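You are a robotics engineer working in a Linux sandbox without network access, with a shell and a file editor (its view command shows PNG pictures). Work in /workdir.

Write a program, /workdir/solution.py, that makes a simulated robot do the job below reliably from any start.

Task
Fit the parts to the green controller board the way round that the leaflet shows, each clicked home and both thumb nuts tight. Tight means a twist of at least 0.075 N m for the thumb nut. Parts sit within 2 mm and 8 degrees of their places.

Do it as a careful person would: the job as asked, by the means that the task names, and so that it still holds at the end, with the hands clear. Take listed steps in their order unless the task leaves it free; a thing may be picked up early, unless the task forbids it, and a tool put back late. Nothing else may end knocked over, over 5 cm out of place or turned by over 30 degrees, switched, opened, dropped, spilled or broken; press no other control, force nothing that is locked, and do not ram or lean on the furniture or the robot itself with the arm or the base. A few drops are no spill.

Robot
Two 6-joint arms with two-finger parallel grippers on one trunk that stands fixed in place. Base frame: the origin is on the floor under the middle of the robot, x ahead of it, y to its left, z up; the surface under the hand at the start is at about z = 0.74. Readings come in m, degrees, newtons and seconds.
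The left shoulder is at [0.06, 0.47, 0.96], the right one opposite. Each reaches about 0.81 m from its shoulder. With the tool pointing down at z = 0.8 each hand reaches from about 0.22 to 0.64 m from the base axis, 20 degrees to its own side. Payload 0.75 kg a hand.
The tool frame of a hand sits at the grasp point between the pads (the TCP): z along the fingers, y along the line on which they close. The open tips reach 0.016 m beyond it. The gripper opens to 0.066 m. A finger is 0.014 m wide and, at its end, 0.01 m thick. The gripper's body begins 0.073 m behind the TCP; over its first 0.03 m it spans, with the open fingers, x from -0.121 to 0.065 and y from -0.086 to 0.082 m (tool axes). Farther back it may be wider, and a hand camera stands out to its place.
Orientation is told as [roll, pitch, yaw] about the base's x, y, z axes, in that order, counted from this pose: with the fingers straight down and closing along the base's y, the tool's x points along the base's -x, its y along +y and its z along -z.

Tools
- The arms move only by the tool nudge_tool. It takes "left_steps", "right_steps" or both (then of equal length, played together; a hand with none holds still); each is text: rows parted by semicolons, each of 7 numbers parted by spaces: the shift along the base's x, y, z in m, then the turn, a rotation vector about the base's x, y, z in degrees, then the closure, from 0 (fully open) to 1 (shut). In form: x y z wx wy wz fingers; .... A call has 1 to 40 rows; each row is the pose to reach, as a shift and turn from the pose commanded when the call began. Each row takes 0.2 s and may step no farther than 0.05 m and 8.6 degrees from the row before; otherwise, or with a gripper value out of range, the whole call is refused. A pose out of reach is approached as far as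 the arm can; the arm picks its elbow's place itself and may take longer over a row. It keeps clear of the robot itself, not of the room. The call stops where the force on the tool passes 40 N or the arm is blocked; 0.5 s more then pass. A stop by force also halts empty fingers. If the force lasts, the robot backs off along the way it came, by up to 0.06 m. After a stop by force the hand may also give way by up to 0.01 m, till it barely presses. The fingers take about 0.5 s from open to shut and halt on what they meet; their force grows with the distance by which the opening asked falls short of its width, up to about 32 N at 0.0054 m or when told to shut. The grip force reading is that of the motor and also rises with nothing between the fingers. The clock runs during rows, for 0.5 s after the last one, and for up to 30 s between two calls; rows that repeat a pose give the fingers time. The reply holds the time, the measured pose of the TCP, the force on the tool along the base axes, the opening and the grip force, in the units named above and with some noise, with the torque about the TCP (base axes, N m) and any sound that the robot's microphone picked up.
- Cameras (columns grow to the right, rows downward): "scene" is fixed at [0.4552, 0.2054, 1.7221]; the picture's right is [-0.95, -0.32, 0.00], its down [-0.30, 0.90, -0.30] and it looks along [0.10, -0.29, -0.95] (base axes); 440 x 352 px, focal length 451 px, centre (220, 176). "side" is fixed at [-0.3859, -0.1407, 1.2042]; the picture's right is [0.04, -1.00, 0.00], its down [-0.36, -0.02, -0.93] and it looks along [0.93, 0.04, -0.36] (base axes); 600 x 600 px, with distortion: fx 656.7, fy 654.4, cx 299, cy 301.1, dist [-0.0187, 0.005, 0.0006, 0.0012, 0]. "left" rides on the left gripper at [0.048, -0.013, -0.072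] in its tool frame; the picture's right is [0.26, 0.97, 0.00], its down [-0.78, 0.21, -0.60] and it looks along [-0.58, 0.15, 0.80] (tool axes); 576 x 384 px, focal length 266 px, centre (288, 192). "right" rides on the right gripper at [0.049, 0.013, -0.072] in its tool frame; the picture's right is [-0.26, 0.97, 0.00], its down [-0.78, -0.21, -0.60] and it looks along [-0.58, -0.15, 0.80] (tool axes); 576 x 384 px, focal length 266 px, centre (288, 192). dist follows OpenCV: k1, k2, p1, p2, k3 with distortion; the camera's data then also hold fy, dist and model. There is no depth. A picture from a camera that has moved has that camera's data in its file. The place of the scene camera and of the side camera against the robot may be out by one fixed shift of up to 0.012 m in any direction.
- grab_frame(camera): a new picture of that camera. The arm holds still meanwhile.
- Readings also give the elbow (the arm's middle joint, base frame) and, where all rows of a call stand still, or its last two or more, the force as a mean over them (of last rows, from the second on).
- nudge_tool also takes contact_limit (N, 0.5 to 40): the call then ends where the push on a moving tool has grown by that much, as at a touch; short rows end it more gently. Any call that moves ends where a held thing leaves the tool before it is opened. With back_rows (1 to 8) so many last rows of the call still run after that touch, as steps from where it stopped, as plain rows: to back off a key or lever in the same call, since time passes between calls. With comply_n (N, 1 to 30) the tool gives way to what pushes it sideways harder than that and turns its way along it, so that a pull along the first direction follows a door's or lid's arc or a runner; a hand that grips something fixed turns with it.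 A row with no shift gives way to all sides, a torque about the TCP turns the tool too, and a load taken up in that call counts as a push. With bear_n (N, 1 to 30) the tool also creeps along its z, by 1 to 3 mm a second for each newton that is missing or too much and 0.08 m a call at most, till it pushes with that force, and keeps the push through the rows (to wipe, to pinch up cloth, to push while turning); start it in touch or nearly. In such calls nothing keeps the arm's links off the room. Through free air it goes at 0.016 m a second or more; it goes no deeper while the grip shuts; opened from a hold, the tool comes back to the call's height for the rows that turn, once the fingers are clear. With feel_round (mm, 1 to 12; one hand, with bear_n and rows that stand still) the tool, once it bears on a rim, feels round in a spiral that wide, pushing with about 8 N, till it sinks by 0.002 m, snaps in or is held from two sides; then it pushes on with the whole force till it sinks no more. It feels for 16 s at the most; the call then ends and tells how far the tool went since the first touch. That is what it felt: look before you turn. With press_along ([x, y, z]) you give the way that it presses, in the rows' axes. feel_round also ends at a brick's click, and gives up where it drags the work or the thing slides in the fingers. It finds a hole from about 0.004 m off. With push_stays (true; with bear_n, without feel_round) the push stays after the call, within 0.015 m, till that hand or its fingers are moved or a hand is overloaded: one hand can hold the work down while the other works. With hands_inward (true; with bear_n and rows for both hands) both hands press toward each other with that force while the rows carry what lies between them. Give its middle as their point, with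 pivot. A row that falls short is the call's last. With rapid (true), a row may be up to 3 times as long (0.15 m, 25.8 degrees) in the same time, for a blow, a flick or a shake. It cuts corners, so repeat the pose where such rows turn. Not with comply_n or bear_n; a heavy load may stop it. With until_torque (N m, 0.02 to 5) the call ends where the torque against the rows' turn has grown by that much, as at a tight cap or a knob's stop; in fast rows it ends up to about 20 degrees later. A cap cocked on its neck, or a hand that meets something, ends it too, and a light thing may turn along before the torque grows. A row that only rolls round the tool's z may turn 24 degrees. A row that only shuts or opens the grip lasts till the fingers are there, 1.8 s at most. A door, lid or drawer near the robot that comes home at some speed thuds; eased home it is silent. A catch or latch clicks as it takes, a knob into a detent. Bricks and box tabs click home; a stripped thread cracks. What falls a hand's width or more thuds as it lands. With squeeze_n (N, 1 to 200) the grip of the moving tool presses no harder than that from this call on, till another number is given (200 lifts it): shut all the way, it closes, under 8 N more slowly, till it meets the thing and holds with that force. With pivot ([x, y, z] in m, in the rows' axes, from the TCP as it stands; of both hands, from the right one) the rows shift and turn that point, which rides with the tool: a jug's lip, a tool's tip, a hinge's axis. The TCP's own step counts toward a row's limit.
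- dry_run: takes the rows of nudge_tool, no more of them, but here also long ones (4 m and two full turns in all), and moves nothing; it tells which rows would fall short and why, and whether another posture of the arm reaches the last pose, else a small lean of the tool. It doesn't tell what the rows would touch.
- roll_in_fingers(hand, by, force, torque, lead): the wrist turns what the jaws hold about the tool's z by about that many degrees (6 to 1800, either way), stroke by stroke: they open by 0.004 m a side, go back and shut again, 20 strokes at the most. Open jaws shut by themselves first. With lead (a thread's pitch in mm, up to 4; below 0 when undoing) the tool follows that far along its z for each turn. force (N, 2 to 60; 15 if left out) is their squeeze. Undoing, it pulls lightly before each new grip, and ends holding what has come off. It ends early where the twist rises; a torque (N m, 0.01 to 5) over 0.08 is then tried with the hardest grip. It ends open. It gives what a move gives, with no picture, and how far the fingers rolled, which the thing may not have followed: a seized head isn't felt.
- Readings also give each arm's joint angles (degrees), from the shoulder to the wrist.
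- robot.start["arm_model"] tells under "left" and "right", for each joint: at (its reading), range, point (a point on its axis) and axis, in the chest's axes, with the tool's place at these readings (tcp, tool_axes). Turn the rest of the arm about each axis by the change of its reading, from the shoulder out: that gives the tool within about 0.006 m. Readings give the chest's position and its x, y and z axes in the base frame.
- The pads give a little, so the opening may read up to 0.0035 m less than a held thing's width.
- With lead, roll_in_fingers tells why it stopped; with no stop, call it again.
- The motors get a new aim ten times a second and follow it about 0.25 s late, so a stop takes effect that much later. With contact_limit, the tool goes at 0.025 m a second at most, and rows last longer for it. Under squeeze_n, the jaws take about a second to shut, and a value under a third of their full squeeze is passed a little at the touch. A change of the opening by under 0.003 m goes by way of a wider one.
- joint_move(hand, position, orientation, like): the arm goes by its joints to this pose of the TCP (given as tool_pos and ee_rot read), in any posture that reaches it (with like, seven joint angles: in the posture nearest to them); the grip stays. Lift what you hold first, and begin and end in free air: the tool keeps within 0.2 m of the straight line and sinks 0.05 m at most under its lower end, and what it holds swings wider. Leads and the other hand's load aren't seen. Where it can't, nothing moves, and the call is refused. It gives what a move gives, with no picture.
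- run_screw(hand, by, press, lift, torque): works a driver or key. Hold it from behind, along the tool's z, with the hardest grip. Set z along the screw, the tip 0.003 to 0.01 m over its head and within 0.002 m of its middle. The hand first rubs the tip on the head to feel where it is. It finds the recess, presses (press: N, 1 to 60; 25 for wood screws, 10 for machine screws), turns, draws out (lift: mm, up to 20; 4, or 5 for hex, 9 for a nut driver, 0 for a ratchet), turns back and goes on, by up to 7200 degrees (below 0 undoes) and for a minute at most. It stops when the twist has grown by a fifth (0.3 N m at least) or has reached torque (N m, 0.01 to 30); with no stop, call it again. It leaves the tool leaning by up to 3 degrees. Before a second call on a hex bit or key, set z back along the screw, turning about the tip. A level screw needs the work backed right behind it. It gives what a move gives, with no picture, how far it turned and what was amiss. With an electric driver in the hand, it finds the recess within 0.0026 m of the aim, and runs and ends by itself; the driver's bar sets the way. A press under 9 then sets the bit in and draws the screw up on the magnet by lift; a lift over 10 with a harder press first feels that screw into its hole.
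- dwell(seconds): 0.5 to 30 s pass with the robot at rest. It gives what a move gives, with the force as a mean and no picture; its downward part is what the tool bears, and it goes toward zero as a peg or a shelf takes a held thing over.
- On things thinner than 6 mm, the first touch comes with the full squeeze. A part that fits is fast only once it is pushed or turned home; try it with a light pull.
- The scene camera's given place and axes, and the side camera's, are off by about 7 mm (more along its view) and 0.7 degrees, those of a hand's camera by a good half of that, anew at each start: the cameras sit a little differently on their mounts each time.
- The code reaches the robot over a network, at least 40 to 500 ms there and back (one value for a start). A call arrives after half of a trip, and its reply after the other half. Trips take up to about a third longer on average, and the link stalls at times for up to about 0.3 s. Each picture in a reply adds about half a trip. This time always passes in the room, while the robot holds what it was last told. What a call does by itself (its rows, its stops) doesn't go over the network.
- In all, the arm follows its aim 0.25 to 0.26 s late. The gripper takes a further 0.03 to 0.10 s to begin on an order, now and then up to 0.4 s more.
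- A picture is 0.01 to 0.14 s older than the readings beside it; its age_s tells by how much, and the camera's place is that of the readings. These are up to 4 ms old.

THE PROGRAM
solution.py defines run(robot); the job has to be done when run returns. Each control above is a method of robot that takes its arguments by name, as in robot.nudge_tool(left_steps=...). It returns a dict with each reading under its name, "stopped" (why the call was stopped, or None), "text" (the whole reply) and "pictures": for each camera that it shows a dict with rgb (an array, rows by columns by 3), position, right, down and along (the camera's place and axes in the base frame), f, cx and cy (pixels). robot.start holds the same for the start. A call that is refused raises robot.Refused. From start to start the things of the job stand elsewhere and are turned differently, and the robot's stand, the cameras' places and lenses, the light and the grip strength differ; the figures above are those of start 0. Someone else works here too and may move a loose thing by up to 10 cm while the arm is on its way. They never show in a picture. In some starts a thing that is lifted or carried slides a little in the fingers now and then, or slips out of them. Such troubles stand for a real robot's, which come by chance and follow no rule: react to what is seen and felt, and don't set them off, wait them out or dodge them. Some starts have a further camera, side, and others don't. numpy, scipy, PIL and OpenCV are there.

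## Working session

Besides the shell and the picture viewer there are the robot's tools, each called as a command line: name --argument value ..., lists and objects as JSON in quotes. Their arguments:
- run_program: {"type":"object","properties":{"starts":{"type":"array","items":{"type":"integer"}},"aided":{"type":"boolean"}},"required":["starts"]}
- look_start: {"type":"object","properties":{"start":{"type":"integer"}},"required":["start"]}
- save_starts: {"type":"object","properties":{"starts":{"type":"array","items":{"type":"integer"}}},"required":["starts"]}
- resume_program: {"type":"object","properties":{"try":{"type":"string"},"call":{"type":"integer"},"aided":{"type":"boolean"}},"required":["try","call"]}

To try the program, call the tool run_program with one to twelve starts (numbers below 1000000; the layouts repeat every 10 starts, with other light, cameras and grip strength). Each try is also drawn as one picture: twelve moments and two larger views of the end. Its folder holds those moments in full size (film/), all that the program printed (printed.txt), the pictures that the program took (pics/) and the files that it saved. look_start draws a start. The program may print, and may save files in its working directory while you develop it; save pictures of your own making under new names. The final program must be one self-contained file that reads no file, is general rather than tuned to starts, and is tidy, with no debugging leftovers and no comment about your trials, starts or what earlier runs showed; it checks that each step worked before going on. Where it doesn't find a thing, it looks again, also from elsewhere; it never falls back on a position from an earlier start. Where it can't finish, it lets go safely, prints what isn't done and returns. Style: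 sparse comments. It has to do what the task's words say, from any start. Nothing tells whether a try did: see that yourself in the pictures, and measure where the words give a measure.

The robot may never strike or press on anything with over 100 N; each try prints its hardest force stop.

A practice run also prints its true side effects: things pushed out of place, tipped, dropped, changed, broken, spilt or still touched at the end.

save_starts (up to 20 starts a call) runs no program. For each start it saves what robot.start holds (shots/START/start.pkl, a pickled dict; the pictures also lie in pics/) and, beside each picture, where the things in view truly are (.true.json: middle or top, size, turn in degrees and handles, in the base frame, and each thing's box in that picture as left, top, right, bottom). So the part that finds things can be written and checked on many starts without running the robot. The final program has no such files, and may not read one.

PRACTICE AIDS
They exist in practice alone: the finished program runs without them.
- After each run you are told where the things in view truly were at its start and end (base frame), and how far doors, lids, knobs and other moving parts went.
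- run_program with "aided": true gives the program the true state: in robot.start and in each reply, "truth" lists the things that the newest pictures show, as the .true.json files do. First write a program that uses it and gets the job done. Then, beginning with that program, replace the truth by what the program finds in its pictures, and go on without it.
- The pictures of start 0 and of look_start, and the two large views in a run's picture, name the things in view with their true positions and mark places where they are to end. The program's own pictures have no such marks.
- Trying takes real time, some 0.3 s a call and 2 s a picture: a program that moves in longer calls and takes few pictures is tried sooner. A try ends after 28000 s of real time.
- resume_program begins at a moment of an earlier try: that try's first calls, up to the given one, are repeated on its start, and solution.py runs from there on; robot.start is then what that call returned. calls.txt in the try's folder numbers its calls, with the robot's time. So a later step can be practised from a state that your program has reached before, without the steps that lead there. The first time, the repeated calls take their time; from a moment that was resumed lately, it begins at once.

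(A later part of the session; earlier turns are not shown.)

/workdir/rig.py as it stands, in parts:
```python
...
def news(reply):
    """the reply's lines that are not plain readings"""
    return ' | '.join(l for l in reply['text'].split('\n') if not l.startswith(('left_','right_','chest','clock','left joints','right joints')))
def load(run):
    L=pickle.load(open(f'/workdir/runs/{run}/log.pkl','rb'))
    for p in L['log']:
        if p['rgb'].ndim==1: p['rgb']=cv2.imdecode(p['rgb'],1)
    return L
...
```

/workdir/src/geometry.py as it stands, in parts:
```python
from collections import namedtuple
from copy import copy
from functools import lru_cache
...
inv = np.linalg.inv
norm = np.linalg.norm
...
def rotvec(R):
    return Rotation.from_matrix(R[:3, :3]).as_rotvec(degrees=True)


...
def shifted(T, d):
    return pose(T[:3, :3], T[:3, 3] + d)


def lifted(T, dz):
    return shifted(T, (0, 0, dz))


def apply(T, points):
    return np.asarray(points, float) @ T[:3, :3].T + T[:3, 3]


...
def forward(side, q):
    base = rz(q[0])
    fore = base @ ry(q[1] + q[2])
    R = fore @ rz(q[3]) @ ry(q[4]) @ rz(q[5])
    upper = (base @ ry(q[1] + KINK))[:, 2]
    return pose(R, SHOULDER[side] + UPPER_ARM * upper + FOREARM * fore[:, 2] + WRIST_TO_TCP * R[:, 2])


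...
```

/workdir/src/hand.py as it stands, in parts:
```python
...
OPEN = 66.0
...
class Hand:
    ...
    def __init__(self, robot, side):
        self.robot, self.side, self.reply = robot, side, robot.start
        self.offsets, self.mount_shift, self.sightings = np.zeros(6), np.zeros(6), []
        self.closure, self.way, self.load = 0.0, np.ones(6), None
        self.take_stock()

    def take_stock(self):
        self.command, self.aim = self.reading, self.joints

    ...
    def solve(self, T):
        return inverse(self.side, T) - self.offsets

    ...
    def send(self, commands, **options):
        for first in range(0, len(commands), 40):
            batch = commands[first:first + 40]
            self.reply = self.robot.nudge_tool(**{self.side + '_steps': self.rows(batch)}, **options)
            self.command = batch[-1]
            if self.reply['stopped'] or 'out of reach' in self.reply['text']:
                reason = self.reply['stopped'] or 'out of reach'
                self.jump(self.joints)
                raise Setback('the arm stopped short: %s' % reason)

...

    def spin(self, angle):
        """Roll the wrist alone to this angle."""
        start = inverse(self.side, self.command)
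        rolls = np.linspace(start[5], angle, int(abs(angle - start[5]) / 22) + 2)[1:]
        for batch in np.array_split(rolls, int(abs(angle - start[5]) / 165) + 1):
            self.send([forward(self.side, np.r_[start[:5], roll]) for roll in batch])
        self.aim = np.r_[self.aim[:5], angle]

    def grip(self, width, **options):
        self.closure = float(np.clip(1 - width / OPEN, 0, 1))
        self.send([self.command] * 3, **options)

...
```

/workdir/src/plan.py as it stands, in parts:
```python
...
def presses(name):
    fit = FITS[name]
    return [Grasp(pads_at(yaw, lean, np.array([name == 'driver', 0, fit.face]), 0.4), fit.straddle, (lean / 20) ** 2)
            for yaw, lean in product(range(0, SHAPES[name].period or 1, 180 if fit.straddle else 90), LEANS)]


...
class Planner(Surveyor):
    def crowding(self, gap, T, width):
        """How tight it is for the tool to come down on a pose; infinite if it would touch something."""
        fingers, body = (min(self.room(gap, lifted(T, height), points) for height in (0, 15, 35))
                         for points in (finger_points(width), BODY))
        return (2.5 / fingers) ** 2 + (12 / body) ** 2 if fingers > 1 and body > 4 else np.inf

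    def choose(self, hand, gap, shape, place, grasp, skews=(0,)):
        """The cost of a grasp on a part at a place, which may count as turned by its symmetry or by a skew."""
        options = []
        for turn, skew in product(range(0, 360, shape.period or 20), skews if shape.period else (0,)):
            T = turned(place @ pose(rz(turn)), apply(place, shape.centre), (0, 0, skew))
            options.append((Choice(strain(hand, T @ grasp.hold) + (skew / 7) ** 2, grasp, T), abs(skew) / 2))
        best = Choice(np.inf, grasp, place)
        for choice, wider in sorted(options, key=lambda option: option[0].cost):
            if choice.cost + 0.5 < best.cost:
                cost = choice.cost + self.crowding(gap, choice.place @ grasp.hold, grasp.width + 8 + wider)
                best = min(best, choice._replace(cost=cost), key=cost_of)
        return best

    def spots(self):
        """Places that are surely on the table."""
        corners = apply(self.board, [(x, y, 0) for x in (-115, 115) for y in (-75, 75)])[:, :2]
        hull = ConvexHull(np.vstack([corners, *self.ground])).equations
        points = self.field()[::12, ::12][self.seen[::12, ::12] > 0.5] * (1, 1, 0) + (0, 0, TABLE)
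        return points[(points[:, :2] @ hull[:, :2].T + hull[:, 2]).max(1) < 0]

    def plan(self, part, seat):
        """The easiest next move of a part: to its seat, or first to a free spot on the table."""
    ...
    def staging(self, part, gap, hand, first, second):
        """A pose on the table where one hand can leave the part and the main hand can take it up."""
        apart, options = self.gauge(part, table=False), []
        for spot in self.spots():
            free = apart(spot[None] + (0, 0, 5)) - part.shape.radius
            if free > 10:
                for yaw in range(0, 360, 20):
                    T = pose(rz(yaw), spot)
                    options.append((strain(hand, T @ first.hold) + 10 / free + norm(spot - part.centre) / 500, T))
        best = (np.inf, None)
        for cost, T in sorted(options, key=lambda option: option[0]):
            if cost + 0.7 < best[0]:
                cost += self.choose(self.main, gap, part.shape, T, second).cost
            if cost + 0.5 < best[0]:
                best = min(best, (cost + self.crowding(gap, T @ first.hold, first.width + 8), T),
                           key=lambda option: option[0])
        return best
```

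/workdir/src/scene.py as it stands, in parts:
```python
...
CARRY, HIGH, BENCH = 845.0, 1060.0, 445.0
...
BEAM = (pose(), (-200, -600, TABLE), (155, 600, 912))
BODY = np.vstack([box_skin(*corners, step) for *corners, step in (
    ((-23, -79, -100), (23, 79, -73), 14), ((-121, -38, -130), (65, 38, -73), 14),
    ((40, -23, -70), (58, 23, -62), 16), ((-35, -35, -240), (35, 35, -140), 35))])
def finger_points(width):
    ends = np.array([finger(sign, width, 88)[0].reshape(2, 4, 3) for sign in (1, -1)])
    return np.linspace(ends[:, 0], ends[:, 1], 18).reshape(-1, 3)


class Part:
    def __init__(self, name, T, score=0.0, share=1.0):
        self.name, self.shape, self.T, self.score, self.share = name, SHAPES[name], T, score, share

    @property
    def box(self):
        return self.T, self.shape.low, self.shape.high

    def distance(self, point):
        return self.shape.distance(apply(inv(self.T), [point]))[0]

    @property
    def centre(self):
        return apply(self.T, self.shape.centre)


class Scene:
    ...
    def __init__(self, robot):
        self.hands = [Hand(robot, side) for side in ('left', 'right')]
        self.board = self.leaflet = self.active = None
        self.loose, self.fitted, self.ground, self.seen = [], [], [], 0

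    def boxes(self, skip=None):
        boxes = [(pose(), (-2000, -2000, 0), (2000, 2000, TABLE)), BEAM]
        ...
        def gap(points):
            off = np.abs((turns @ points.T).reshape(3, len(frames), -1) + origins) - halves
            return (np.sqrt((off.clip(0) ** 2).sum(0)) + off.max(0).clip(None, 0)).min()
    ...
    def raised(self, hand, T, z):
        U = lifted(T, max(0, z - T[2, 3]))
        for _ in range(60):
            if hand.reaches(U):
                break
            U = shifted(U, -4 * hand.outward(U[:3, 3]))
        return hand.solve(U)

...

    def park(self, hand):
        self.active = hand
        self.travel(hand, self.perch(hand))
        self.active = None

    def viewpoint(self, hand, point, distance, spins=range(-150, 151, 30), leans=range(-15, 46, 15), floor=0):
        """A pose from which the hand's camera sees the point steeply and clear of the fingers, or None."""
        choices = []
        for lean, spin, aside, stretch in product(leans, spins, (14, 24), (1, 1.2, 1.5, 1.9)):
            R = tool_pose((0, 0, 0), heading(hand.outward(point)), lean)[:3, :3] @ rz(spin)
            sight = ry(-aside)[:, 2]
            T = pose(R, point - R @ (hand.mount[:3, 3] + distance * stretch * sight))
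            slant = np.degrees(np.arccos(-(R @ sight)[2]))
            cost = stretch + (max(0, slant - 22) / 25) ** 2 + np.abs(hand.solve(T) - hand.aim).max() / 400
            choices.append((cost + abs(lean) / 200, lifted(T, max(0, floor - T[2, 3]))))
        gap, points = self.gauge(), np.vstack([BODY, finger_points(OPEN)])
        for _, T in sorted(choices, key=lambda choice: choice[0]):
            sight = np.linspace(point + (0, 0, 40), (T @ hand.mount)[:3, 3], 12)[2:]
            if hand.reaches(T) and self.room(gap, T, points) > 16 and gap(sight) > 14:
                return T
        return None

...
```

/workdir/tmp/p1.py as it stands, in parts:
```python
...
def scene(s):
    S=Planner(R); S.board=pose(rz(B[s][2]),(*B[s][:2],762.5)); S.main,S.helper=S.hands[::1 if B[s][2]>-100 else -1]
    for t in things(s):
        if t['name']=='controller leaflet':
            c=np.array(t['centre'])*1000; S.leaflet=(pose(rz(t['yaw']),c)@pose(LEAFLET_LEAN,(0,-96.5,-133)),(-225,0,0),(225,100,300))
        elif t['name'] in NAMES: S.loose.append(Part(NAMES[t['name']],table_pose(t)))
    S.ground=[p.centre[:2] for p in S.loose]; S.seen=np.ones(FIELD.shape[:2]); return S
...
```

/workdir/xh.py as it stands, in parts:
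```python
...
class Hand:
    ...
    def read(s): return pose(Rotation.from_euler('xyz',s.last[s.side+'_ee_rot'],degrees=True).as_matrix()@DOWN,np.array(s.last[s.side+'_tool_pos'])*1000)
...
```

```bash
cd /workdir; grep -h -E "^[0-9]+ +(over|in|on|pull|MISS|hand|board|strokes|STEP 8|STEP 9)" runs/028_start35/notes.txt | sed -n '/STEP 8/,$p' | cut -c1-80 | head -70; for s in 32 37; do echo; grep -h -E "^[0-9]+ +(on|pull|MISS|strokes|STEP 8|STEP 9)" runs/028_start$s/notes.txt | cut -c1-90; done
```

```text
304 STEP 8 nut
308 inspect nut 248 0.76 [-0.9 -0.4 0.0]
320   hand 196 0.49 [0.7 0.0 -0.0]
323   hand 200 0.36 [0.0 0.0 -1.5]
323   board 58 [-0.0 0.1 -0.1 0.2 -0.1 0.0]
332   over [0.1 -0.3 -1.8]
333     in [0.5 0.9 4.6] 13
334     on [0.7 1.2 4.7] 12
334 MISS
337   hand 191 0.32 [0.0 0.0 5.3]
337   board 56 [-0.0 -0.1 -0.1 0.2 -0.1 0.0]
341   over [0.6 0.2 0.4]
342     in [0.6 -0.0 -0.4] 4.50
343     on [0.6 0.1 -0.5] 8.00
346     pull 0.21 -5.90
347     pull 4.71 -5.20
348 MISS
351   hand 213 0.47 [0.0 0.0 0.3]
351   board 56 [0.2 0.1 -0.2 0.2 -0.0 0.0]
355   over [0.4 0.3 0.5]
356     in [0.7 -0.1 -0.5] 5.80
357     on [0.8 0.0 -0.7] 8.70
360     pull 1.30 -5.20
361     pull 2.11 -6.40
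362 MISS
365   hand 212 0.47 [-0.0 0.0 0.3]
365   board 56 [0.0 -0.4 -0.0 0.2 -0.1 0.0]
369   over [-0.6 0.7 0.4]
370     in [-0.0 -0.2 -0.8] 7.00
371     on [0.1 -0.1 -0.8] 7.00
374     pull 1.11 -5.20
375     pull 3.11 -4.70
376 MISS
379   hand 212 0.45 [-0.0 0.0 0.5]
379   board 59 [0.1 -0.1 -0.2 0.2 -0.1 0.0]
383   over [-0.0 -0.6 -0.2]
384     in [-0.5 0.0 0.0] 3.80
385     on [-0.6 -0.1 -0.4] 6.10
388     pull -2.79 -6.00
389     pull -0.89 -6.70
390     pull 1.62 -7.20
396   strokes 0.00 [-32.7 50.1 61.1 0.2 68.6 -1.1] -150 150
499 STEP 9 nut
503 inspect nut 183 0.69 [-0.5 0.2 0.0]
515   hand 158 0.44 [-0.9 0.0 -0.1]
518   hand 181 0.46 [-0.0 0.0 0.4]
518   board None [0.0 0.0 0.0 0.0 0.0 -0.0]
527   over [0.3 -0.7 0.5]
528     in [0.2 -0.5 0.4] 5.90
529     on [0.2 -0.4 0.3] 10
532     pull -0.50 -11
533     pull 0.81 -3.50
534     pull 0.81 -9.70
540   strokes 1.50 [-38.1 59.0 43.5 0.2 75.8 -1.1] -150 150

148 STEP 8 nut
203     on [-0.0 0.2 0.0] 9.60
206     pull -0.29 -9.10
207     pull -0.19 -15
213   strokes 0.00 [26.8 38.0 84.3 1.8 57.6 0.7] -150 150
293 STEP 9 nut
357     on [-0.3 -0.1 -0.1] 11
360     pull -0.71 -8.70
361     pull -0.61 -15
367   strokes 0.00 [24.1 28.5 102.3 1.8 49.1 0.7] -150 150

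127 MISS
141 MISS
210 STEP 8 nut
240     on [-0.9 0.9 -0.3] 9.00
243     pull -0.38 -8.20
244     pull -0.28 -13
245     pull -0.17 -18
251   strokes 0.00 [-33.5 52.3 57.1 3.3 73.2 1.3] -150 150
347 STEP 9 nut
```

```bash
cd /workdir; sed -n '/STEP 8/,/STEP 9/p' runs/028_start32/notes.txt | sed -n '/strokes/,$p' | cut -c1-70 | tr '\n' ';' | sed 's/  */ /g'; echo; echo; sed -n '/STEP 8/,/STEP 9/p' runs/028_start37/notes.txt | sed -n '/strokes/,$p' | cut -c1-70 | tr '\n' ';' | sed 's/  */ /g'; ls runs/028_start32; cat runs/028_start32/printed.txt | tail -30
```

```text
213 strokes 0.00 [26.8 38.0 84.3 1.8 57.6 0.7] -150 150;221 centre [0.0 -0.6 -0.3];223 grip 16 [-0.2 -0.0 -0.4];224 150 -0.01;225 300 0.06;229 grip 16 [0.5 -0.1 -0.9];230 450 0.03;231 600 0.09;235 grip 16 [-0.4 -0.2 -0.9];236 750 0.04;237 900 0.07;241 grip 16 [-0.4 -0.1 -0.8];242 1050 -0.02;243 1200 0.05;247 grip 16 [-0.1 -0.2 -1.1];248 1350 0.05;249 1500 0.05;253 grip 16 [-0.1 -0.2 -1.3];254 1650 -0.04;255 1800 0.05;259 grip 16 [-0.1 -0.1 -1.1];260 1950 0.06;261 2100 0.11;265 grip 16 [-0.0 -0.1 -1.3];266 2250 0.03;267 2400 0.11;271 grip 16 [0.0 -0.2 -1.0];272 2550 0.01;273 2700 0.01;277 grip 16 [0.0 -0.1 -1.0];278 2850 0.01;279 3000 0.11;283 grip 16 [0.3 -0.1 -0.6];284 3150 0.02;285 3300 0.02;289 grip 16 [0.7 -0.2 -0.4];290 3450 0.07;291 3600 0.09;293 NOT HOME nut;293 STEP 9 nut;

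251 strokes 0.00 [-33.5 52.3 57.1 3.3 73.2 1.3] -150 150;259 centre [0.0 0.0 0.9];261 grip 16 [0.5 0.1 -1.6];262 150 -0.02;263 300 -0.01;281 centre [0.3 -0.7 0.7];283 grip 16 [0.1 0.6 -1.1];284 451 0.04;285 601 0.05;298 centre [-0.8 0.3 -0.7];300 grip 16 [0.5 -0.2 0.0];301 751 0.06;302 901 -0.01;306 grip 16 [0.3 0.4 -0.0];307 1051 0.06;308 1201 0.05;312 grip 16 [0.5 -0.5 -0.5];313 1351 0.05;314 1501 0.06;318 grip 16 [0.6 -0.3 -0.2];319 1651 0.02;320 1801 0.09;324 grip 16 [0.2 -0.0 -1.4];325 1951 0.08;326 2101 0.17;334 borne [10.0 20.0 15.0 11.0] 16;337 grip 16 [0.2 0.5 -1.0];338 2251 0.21;345 borne [10.0 22.0 11.0 20.0] 16;347 HOME nut;347 STEP 9 nut;calls.txt
cp_3.pkl
cp_4.pkl
cp_7.pkl
cp_8.pkl
cp_9.pkl
film
film.png
log.pkl
notes.txt
pics
printed.txt
solution.py
```

```bash
cd /workdir; cat runs/026_start33/solution.py; python - <<'E'
import pickle,collections
L=pickle.load(open('/workdir/runs/026_start33/log.pkl','rb'))
C=[c for c in L['calls'] if c['name']=='dry_run']
print(len(C), C[0]['reply'].keys())
import re
cnt=collections.Counter(re.sub(r'[-\d.]+','#',c['reply']['text'])[:260] for c in C)
for k,v in cnt.most_common(8): print(v,repr(k))
E
cat runs/026_start33/calls.txt | sed -n '10,14p' | cut -c1-200; sed -n '/STEP 4/,/STEP 5/p' runs/025_start33/notes.txt | head -12
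```

```text
import sys; sys.path.insert(0,'/workdir')
from rig import *
from work import *
def run(robot):
    S=Fitter(robot); S.wake(); H=S.hands[1]
    S.travel(H,tool_pose((300,-320,960),20)); out=[]
    rng=np.random.default_rng(0); S.board=None
    far=lambda P:(lambda off:(np.sqrt((off.clip(0)**2).sum(1))+off.max(1).clip(None,0)).min())(np.abs(P-(np.array(BEAM[1])+BEAM[2])/2)-(np.array(BEAM[2])-BEAM[1])/2)
    while len(out)<260:
        T=tool_pose((rng.uniform(168,250),rng.uniform(-330,-100),rng.choice([768,790,845])),rng.uniform(-180,180),rng.uniform(-45,45))
        if not H.reaches(T): continue
        g=[far(apply(T,P)) for P in (BODY,finger_points(35))]
        if not 0<min(g)<50: continue
        U=shifted(T,(100,0,0))
        if not H.reaches(U): continue
        qs=np.linspace(H.aim,H.solve(U),6)[1:]
        r=robot.dry_run(right_steps=H.rows([forward('right',q) for q in qs]+[T]))
        out.append((T,g,r['text']))
    pickle.dump(out,open('dry.pkl','wb'))
10 9.8 s dry_run
11 10.0 s dry_run
12 10.2 s dry_run
13 10.5 s dry_run
14 10.7 s dry_run
207 STEP 4 relay
210 inspect relay 323 0.54 [1.0 -0.5 2.8]
210 plan relay right False 12 36 [187.5 -318.1 755.5]
213 SETBACK the arm stopped short: out of reach
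216 inspect relay 312 0.55 [-0.1 0.1 0.2]
216 plan relay right False 12 36 [187.5 -317.9 755.5]
219 SETBACK the arm stopped short: out of reach
222 inspect relay 324 0.56 [0.1 -0.0 0.5]
222 plan relay right False 12 36 [187.6 -318.0 755.5]
225 SETBACK the arm stopped short: out of reach
228 inspect relay 314 0.56 [0.0 -0.3 -0.5]
228 plan relay right False 12 36 [187.4 -318.2 755.5]Traceback (most recent call last):
  File "<stdin>", line 2, in <module>
FileNotFoundError: [Errno 2] No such file or directory: '/workdir/runs/026_start33/log.pkl'
```

```bash
cd /workdir; python - <<'E'
import pickle,collections,re,numpy as np
O=pickle.load(open('/workdir/runs/026_start33/dry.pkl','rb'))
cnt=collections.Counter(re.sub(r'[-\d.]+','#',t)[:330] for T,g,t in O)
for k,v in cnt.most_common(8): print(v,repr(k))
bad=[min(g) for T,g,t in O if 'every row' not in t]; ok=[min(g) for T,g,t in O if 'every row' in t]
print(np.histogram(bad,range(0,55,5))[0],np.histogram(ok,range(0,55,5))[0])
E
cat tmp/p1.py; python - <<'E'
import json,glob
for s in range(10):
    t=json.load(open(glob.glob(f'/workdir/shots/{s}/pics/*scene.true.json')[0]))
    th=t if isinstance(t,list) else t.get('things',t)
    print(s, sorted((round(x['centre'][0]*1000),x['name'][:9]) for x in th if 'centre' in x)[:3])
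E
```

```text
186 'every row is in reach'
54 "right hand would fall short: row # (row #: the arm would meet the robot's body; short by # m and # degrees; no clear posture reaches the last pose from here; it does with the tool turned by [#, #, #] degrees about the base axes)"
11 "right hand would fall short: row # (row #: the arm would meet the robot's body; short by # m and # degrees; no clear posture reaches the last pose from here)"
5 'right hand would fall short: row #, # (row #: joint # at its end (# is at the shoulder); short by # m and # degrees; another posture of the arm reaches the last pose)'
3 'right hand would fall short: row #, # (row #: joint # at its end (# is at the shoulder); short by # m and # degrees; no clear posture reaches the last pose from here; it does with the tool turned by [#, #, #] degrees about the base axes)'
1 'right hand would fall short: row #, # (row #: joint # at its end (# is at the shoulder); short by # m and # degrees; no clear posture reaches the last pose from here)'
[23 19 11 10  7  3  1  0  0  0] [28 26 32 25 17 14 16 12  6 10]
import sys; sys.path.insert(0,'/workdir'); sys.path.insert(0,'/workdir/tmp')
from vis import *
from plan import *
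from lay import things
B={0:(512,-227,-135.3),1:(500,-210,-135),2:(500,-240,-135),3:(476,-194,-135.6),4:(526,207,-90),5:(524,203,-90.3),6:(582,-157,-135),7:(525,210,-90),8:(511,-227,-135),9:(530,-190,-135)}
SEATS=[('driver',-84,47,2.5),('driver',-44,47,2.5),('driver',-4,47,2.5),('relay',42,47,2.5),('relay',88,47,2.5),('processor',-72,2,2.5),('radio',-16,2,2.5),('display',62,-2,2.5),('nut',29,-2,12.6),('nut',95,-2,12.6),('wide terminal',-82,-48,0),('narrow terminal',-34,-48,0),('fuse',18,-48,0),('knob',78,-48,7)]
class R: start=pickle.load(open('/workdir/shots/0/start.pkl','rb'))
def scene(s):
    S=Planner(R); S.board=pose(rz(B[s][2]),(*B[s][:2],762.5)); S.main,S.helper=S.hands[::1 if B[s][2]>-100 else -1]
    for t in things(s):
        if t['name']=='controller leaflet':
            c=np.array(t['centre'])*1000; S.leaflet=(pose(rz(t['yaw']),c)@pose(LEAFLET_LEAN,(0,-96.5,-133)),(-225,0,0),(225,100,300))
        elif t['name'] in NAMES: S.loose.append(Part(NAMES[t['name']],table_pose(t)))
    S.ground=[p.centre[:2] for p in S.loose]; S.seen=np.ones(FIELD.shape[:2]); return S
def lean_of(g): return round(180-tilt(g.hold))*int(np.sign(g.hold[2,0]+1e-9))*-1
if __name__=='__main__':
  for s in map(int,sys.argv[1:]):
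    S=scene(s); t0=time.time(); out=[]
    for name,*p in SEATS:
        seat=S.board@pose(None,p)
        for k in range(3):
            c=[(S.plan(q,seat),q) for q in S.loose if q.name==name]
            if not c: out.append(name+' absent'); break
            pl,q=min(c,key=lambda c:c[0].cost)
            out.append('%s%s:%.1f/%d%s'%('' if pl.final else pl.hand.side[0].upper()+'>',name[:3],pl.cost,lean_of(pl.grasp),' @%s'%q.centre[:2].round() if pl.cost>20 else ''))
            if pl.cost==np.inf: S.loose.remove(q); break
            q.T=pl.goal
            if pl.final: S.loose.remove(q); S.fitted.append(q); break
    print(s,'%.0fs'%(time.time()-t0),' '.join(out),flush=True)
0 [(285, 'plug-in r'), (337, 'plug-in r'), (348, 'display m')]
1 [(291, 'cartridge'), (304, 'narrow te'), (324, 'push-on k')]
2 [(259, 'radio mod'), (284, 'plug-in r'), (314, 'plug-in r')]
3 [(193, 'plug-in r'), (204, 'mailer le'), (210, 'push-on k')]
4 [(298, 'plug-in r'), (318, 'driver mo'), (319, 'driver mo')]
5 [(298, 'driver mo'), (317, 'push-on k'), (325, 'thumb nut')]
6 [(156, 'brown mai'), (285, 'plug-in r'), (317, 'plug-in r')]
7 [(306, 'driver mo'), (307, 'narrow te'), (308, 'driver mo')]
8 [(317, 'display m'), (326, 'thumb nut'), (347, 'thumb nut')]
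9 [(309, 'radio mod'), (324, 'cartridge'), (352, 'push-on k')]
```

```bash
cd /workdir; python - <<'E'
import pickle,collections,re,glob
from rig import news
cnt=collections.Counter(); ex={}
for f in sorted(glob.glob('/workdir/runs/0[12]*/log.pkl')):
    try: L=pickle.load(open(f,'rb'))
    except Exception as e: continue
    if not isinstance(L,dict): continue
    for c in L.get('calls',[]):
        r=c['reply']
        t=re.sub(r'-?\d+\.?\d*','#',news(r))[:230]; k=(c['name'],re.sub(r'-?\d+\.?\d*','#',str(r.get('stopped'))),t); cnt[k]+=1; ex[k]=f[14:25]
for k,v in cnt.most_common(30): print(v,ex[k],k)
E
grep -n "until_torque" -r runs/02[12]*/solution.py | head; cat runs/028_start32/calls.txt | tail -2
```

```text
10137 028_start37 ('nudge_tool', 'None', '')
301 028_start37 ('joint_move', 'None', '')
101 028_start37 ('nudge_tool', 'None', 'heard: snap')
61 027_start37 ('nudge_tool', 'None', 'stops so far: #, the hardest at # N')
8 025_start33 ('nudge_tool', 'None', "right hand out of reach, approached as far as the arm can: row # (row #: the arm would meet the robot's body; short by # m and # degrees)")
6 020_start21 ('roll_in_fingers', 'the jaws are shut, and hold nothing', 'fingers rolled: # | strokes: # | stopped: the jaws are shut, and hold nothing')
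4 020_start21 ('roll_in_fingers', 'the arm has no room for the strokes', 'fingers rolled: # | strokes: # | stopped: the arm has no room for the strokes')
2 014_start27 ('nudge_tool', 'None', 'heard: pop')
2 020_start21 ('roll_in_fingers', 'the grip shut on nothing', 'fingers rolled: # | strokes: # | stopped: the grip shut on nothing')
1 012_start3/ ('nudge_tool', 'stopped in row # (left hand): the arm was blocked (hand on something outside); the commanded pose is now the measured one', 'stops so far: # | stopped in row # (left hand): the arm was blocked (hand on something outside); the commanded pose is now the measured one')
1 021_start21 ('nudge_tool', 'stopped in row # (right hand): the torque grew by the amount asked; the commanded pose is now the measured one', 'stopped in row # (right hand): the torque grew by the amount asked; the commanded pose is now the measured one')
1 023_start21 ('nudge_tool', 'stopped in row # (right hand): the held thing left the tool; the commanded pose is now the measured one', 'stopped in row # (right hand): the held thing left the tool; the commanded pose is now the measured one')
1 027_start37 ('nudge_tool', 'stopped in row # (left hand): the force on the tool passed its limit at # N (the readings are from after the stop); the commanded pose is now the measured one', 'stops so far: #, the hardest at # N | stopped in row # (left hand): the force on the tool passed its limit at # N (the readings are from after the stop); the commanded pose is now the measured one')
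1 027_start37 ('joint_move', 'None', 'stops so far: #, the hardest at # N')
runs/021_start21/solution.py:23:            hand.spin(150,until_torque=0.1); show('turned',1)
539 1049.9 s nudge_tool
540 1053.5 s nudge_tool
```

```bash
cd /workdir; python - <<'E'
import pickle
from rig import news
L=pickle.load(open('/workdir/runs/014_start27/log.pkl','rb'))
C=L['calls']
for i,c in enumerate(C):
    if 'pop' in news(c['reply']):
        for d in C[i-3:i+2]: print(d['n'],d['tag'],news(d['reply']),d['reply']['left_tool_pos'],d['reply']['left_force'],d['reply']['left_gripper_width'],str(d['args'])[-60:])
        print()
E
python - <<'E'
import pickle
L=pickle.load(open('/workdir/runs/028_start32/log.pkl','rb'))
print(L['log'][-1]['truth'][:3]); print(L['calls'][-1]['reply']['text'])
E
```

```text
429 push wide terminal  [0.4741, 0.291, 0.7903] [-3.9, -0.8, 7.2] 0.0138  -0.000042 -0.002834 -0.012458 0.006432 -0.018526 1.000000'}
430 push wide terminal heard: snap [0.4742, 0.2905, 0.7893] [-6.6, -0.3, 10.8] 0.0138 648 0.001031 -0.004467 0.233858 0.620123 0.031960 1.000000'}
432 push wide terminal  [0.4739, 0.2903, 0.789] [5.3, -1.5, -11.7] 0.0138  -0.008057 0.022942 -1.273931 -2.255636 -0.273602 1.000000'}
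433 push wide terminal heard: pop [0.4727, 0.2902, 0.7895] [9.2, -4.0, -6.5] 0.0219 0000 0.000000 0.000000 0.000000 0.000000 0.000000 0.669697'}
434 push wide terminal  [0.4748, 0.2895, 0.8188] [-0.9, 0.9, -8.4] 0.0219 7 -0.001113 0.033194 -0.207133 -0.738703 0.194853 0.669697'}

[{'name': 'driver module', 'centre': [0.37, -0.098, 0.751], 'size': [0.021, 0.016, 0.022], 'yaw': 178.0, 'tilt': 0, 'foot_top_z': [0.74, 0.762]}, {'name': 'driver module', 'centre': [0.674, -0.132, 0.751], 'size': [0.021, 0.016, 0.022], 'yaw': 91.0, 'tilt': 0, 'foot_top_z': [0.74, 0.762]}, {'name': 'driver module', 'centre': [0.599, -0.089, 0.751], 'size': [0.021, 0.016, 0.022], 'yaw': -16.0, 'tilt': 0, 'foot_top_z': [0.74, 0.762]}]
clock: 1053.5
left_tool_pos: [0.2472, 0.3622, 1.0614]
left_ee_rot: [0.1, -0.3, -30.2]
left_force: [0.0, 0.4, -0.2]
left_mean force: [-0.1, -0.05, 0.07]
left_ft_torque: [0.02, -0.02, 0.03]
left_gripper_width: 0.0657
left_finger_force: 0.1
left_joint angles: [30.0, -27.3, 0.0, 116.0, -0.1, 91.2, -0.2]
left_elbow: [-0.0145, 0.5138, 1.2521]
right_tool_pos: [0.2477, -0.3546, 1.0589]
right_ee_rot: [1.8, -0.2, 29.4]
right_force: [8.5, 3.9, 3.5]
right_mean force: [8.02, 3.59, 3.03]
right_ft_torque: [0.14, -0.34, 0.03]
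right_gripper_width: 0.0245
right_finger_force: 0.1
right_joint angles: [30.0, -26.5, 0.0, 115.8, 1.8, 90.5, 0.5]
right_elbow: [-0.0124, -0.5087, 1.2578]
right joints allow a turn about the tool's z of: [170.0, -170.0]
chest position: [0.0001, -0.0001, 0.9599]
chest axes: [[1.0, 0.0, 0.0], [0.0, 1.0, 0.0], [0.0, 0.0, 1.0]]
```

```bash
cd /workdir; cp -r src tmp/src_ctx6; python - <<'E'
import re
def sub(path,a,b,n=1):
    s=open(path).read(); assert s.count(a)>=1,(path,a); open(path,'w').write(s.replace(a,b,n))
h='src/hand.py'
sub(h,"""        self.closure, self.way, self.load = 0.0, np.ones(6), None
""","""        self.closure, self.way, self.load, self.snapped = 0.0, np.ones(6), None, False
""")
sub(h,"""    @property
    def twist(self):
        \"\"\"The torque against a clockwise turn, seen from above.\"\"\"
        return self.reply[self.side + '_ft_torque'][2]

    def heard(self, *sounds):
        lines = [line for line in self.reply['text'].splitlines() if line.startswith('heard')]
        return any(sound in line for sound in sounds for line in lines)
""","""    def listen(self):
        \"\"\"Keep track of whether a part was last heard to snap in or to pop out.\"\"\"
        for line in re.findall('^heard.*', self.reply['text'], re.MULTILINE):
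            for sound in re.findall('snap|click|pop', line):
                self.snapped = sound != 'pop'
""")
sub(h,"""            self.command = batch[-1]
""","""            self.command = batch[-1]
            self.listen()
""")
sub(h,"""        self.take_stock()
        if self.reply['stopped']:""","""        self.take_stock()
        self.listen()
        if self.reply['stopped']:""")
sub(h,"""    def spin(self, angle):""","""    def spin(self, angle, **options):""")
sub(h,"""for roll in batch])
""","""for roll in batch], **options)
""")
sub(h,"""    def grip(self, width, **options):""","""    def meets_twist(self, angle, torque):
        \"\"\"Roll the wrist towards this angle; true if it is stopped by that torque.\"\"\"
        try:
            self.spin(angle, until_torque=torque)
        except Setback as stop:
            if 'torque' not in str(stop):
                raise
            return True
        return False

    def grip(self, width, **options):""")
sub('src/geometry.py',"from collections import namedtuple\n","import re\nfrom collections import namedtuple\n")

s='src/scene.py'
sub(s,"""        self.loose, self.fitted, self.ground, self.seen = [], [], [], 0
""","""        self.loose, self.fitted, self.ground, self.seen = [], [], [], 0
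        self.failures, self.doubts = [], []
""")
sub(s,"""    def park(self, hand):""","""    def allowed(self, hand, T):
        \"\"\"Whether the robot will go to a pose; close to its own frame it has to be asked.\"\"\"
        points = apply(T, np.vstack([BODY, finger_points(OPEN)]))
        if (points - BEAM[2])[:, [0, 2]].max(1).min() > 45:
            return True
        T = shifted(T, (-3, 0, 0))
        way = [*np.linspace(hand.aim, self.raised(hand, T, HIGH), 6)[1:], hand.solve(T)]
        rows = hand.rows([forward(hand.side, q) for q in way])
        return 'no clear posture' not in hand.robot.dry_run(**{hand.side + '_steps': rows})['text']

    def wariness(self, T):
        \"\"\"The cost of trying again at a pose where something has gone wrong.\"\"\"
        return sum(4 * np.exp(-(norm(rotvec(T @ inv(U))) / 20) ** 2) for U in self.failures if norm((T - U)[:3, 3]) < 30)

    def park(self, hand):""")
sub(s,"""            choices.append((cost + abs(lean) / 200, lifted(T, max(0, floor - T[2, 3]))))""",
"""            T = lifted(T, max(0, floor - T[2, 3]))
            choices.append((cost + abs(lean) / 200 + self.wariness(T), T))""")
sub(s,"and gap(sight) > 14:","and gap(sight) > 14 and self.allowed(hand, T):")

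p='src/plan.py'
sub(p,"np.array([name == 'driver', 0, fit.face])","np.array([2 * (name == 'driver'), 0, fit.face])")
sub(p,"""                cost = choice.cost + self.crowding(gap, choice.place @ grasp.hold, grasp.width + 8 + wider)
                best = min(best, choice._replace(cost=cost), key=cost_of)
""","""                T = choice.place @ grasp.hold
                cost = choice.cost + self.crowding(gap, T, grasp.width + 8 + wider) + self.wariness(T)
                if cost < best.cost and self.allowed(hand, T):
                    best = choice._replace(cost=cost)
""")
sub(p,"""        return points[(points[:, :2] @ hull[:, :2].T + hull[:, 2]).max(1) < 0]""",
"""        return points[((points[:, :2] @ hull[:, :2].T + hull[:, 2]).max(1) < 0) & (points[:, 0] > BEAM[2][0] + 130)]""")
sub(p,"""                best = min(best, (cost + self.crowding(gap, T @ first.hold, first.width + 8), T),
                           key=lambda option: option[0])
""","""                cost += self.crowding(gap, T @ first.hold, first.width + 8) + self.wariness(T @ first.hold)
                if cost < best[0] and self.allowed(hand, T @ first.hold):
                    best = (cost, T)
""")
E
```

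```text
(no output)
```

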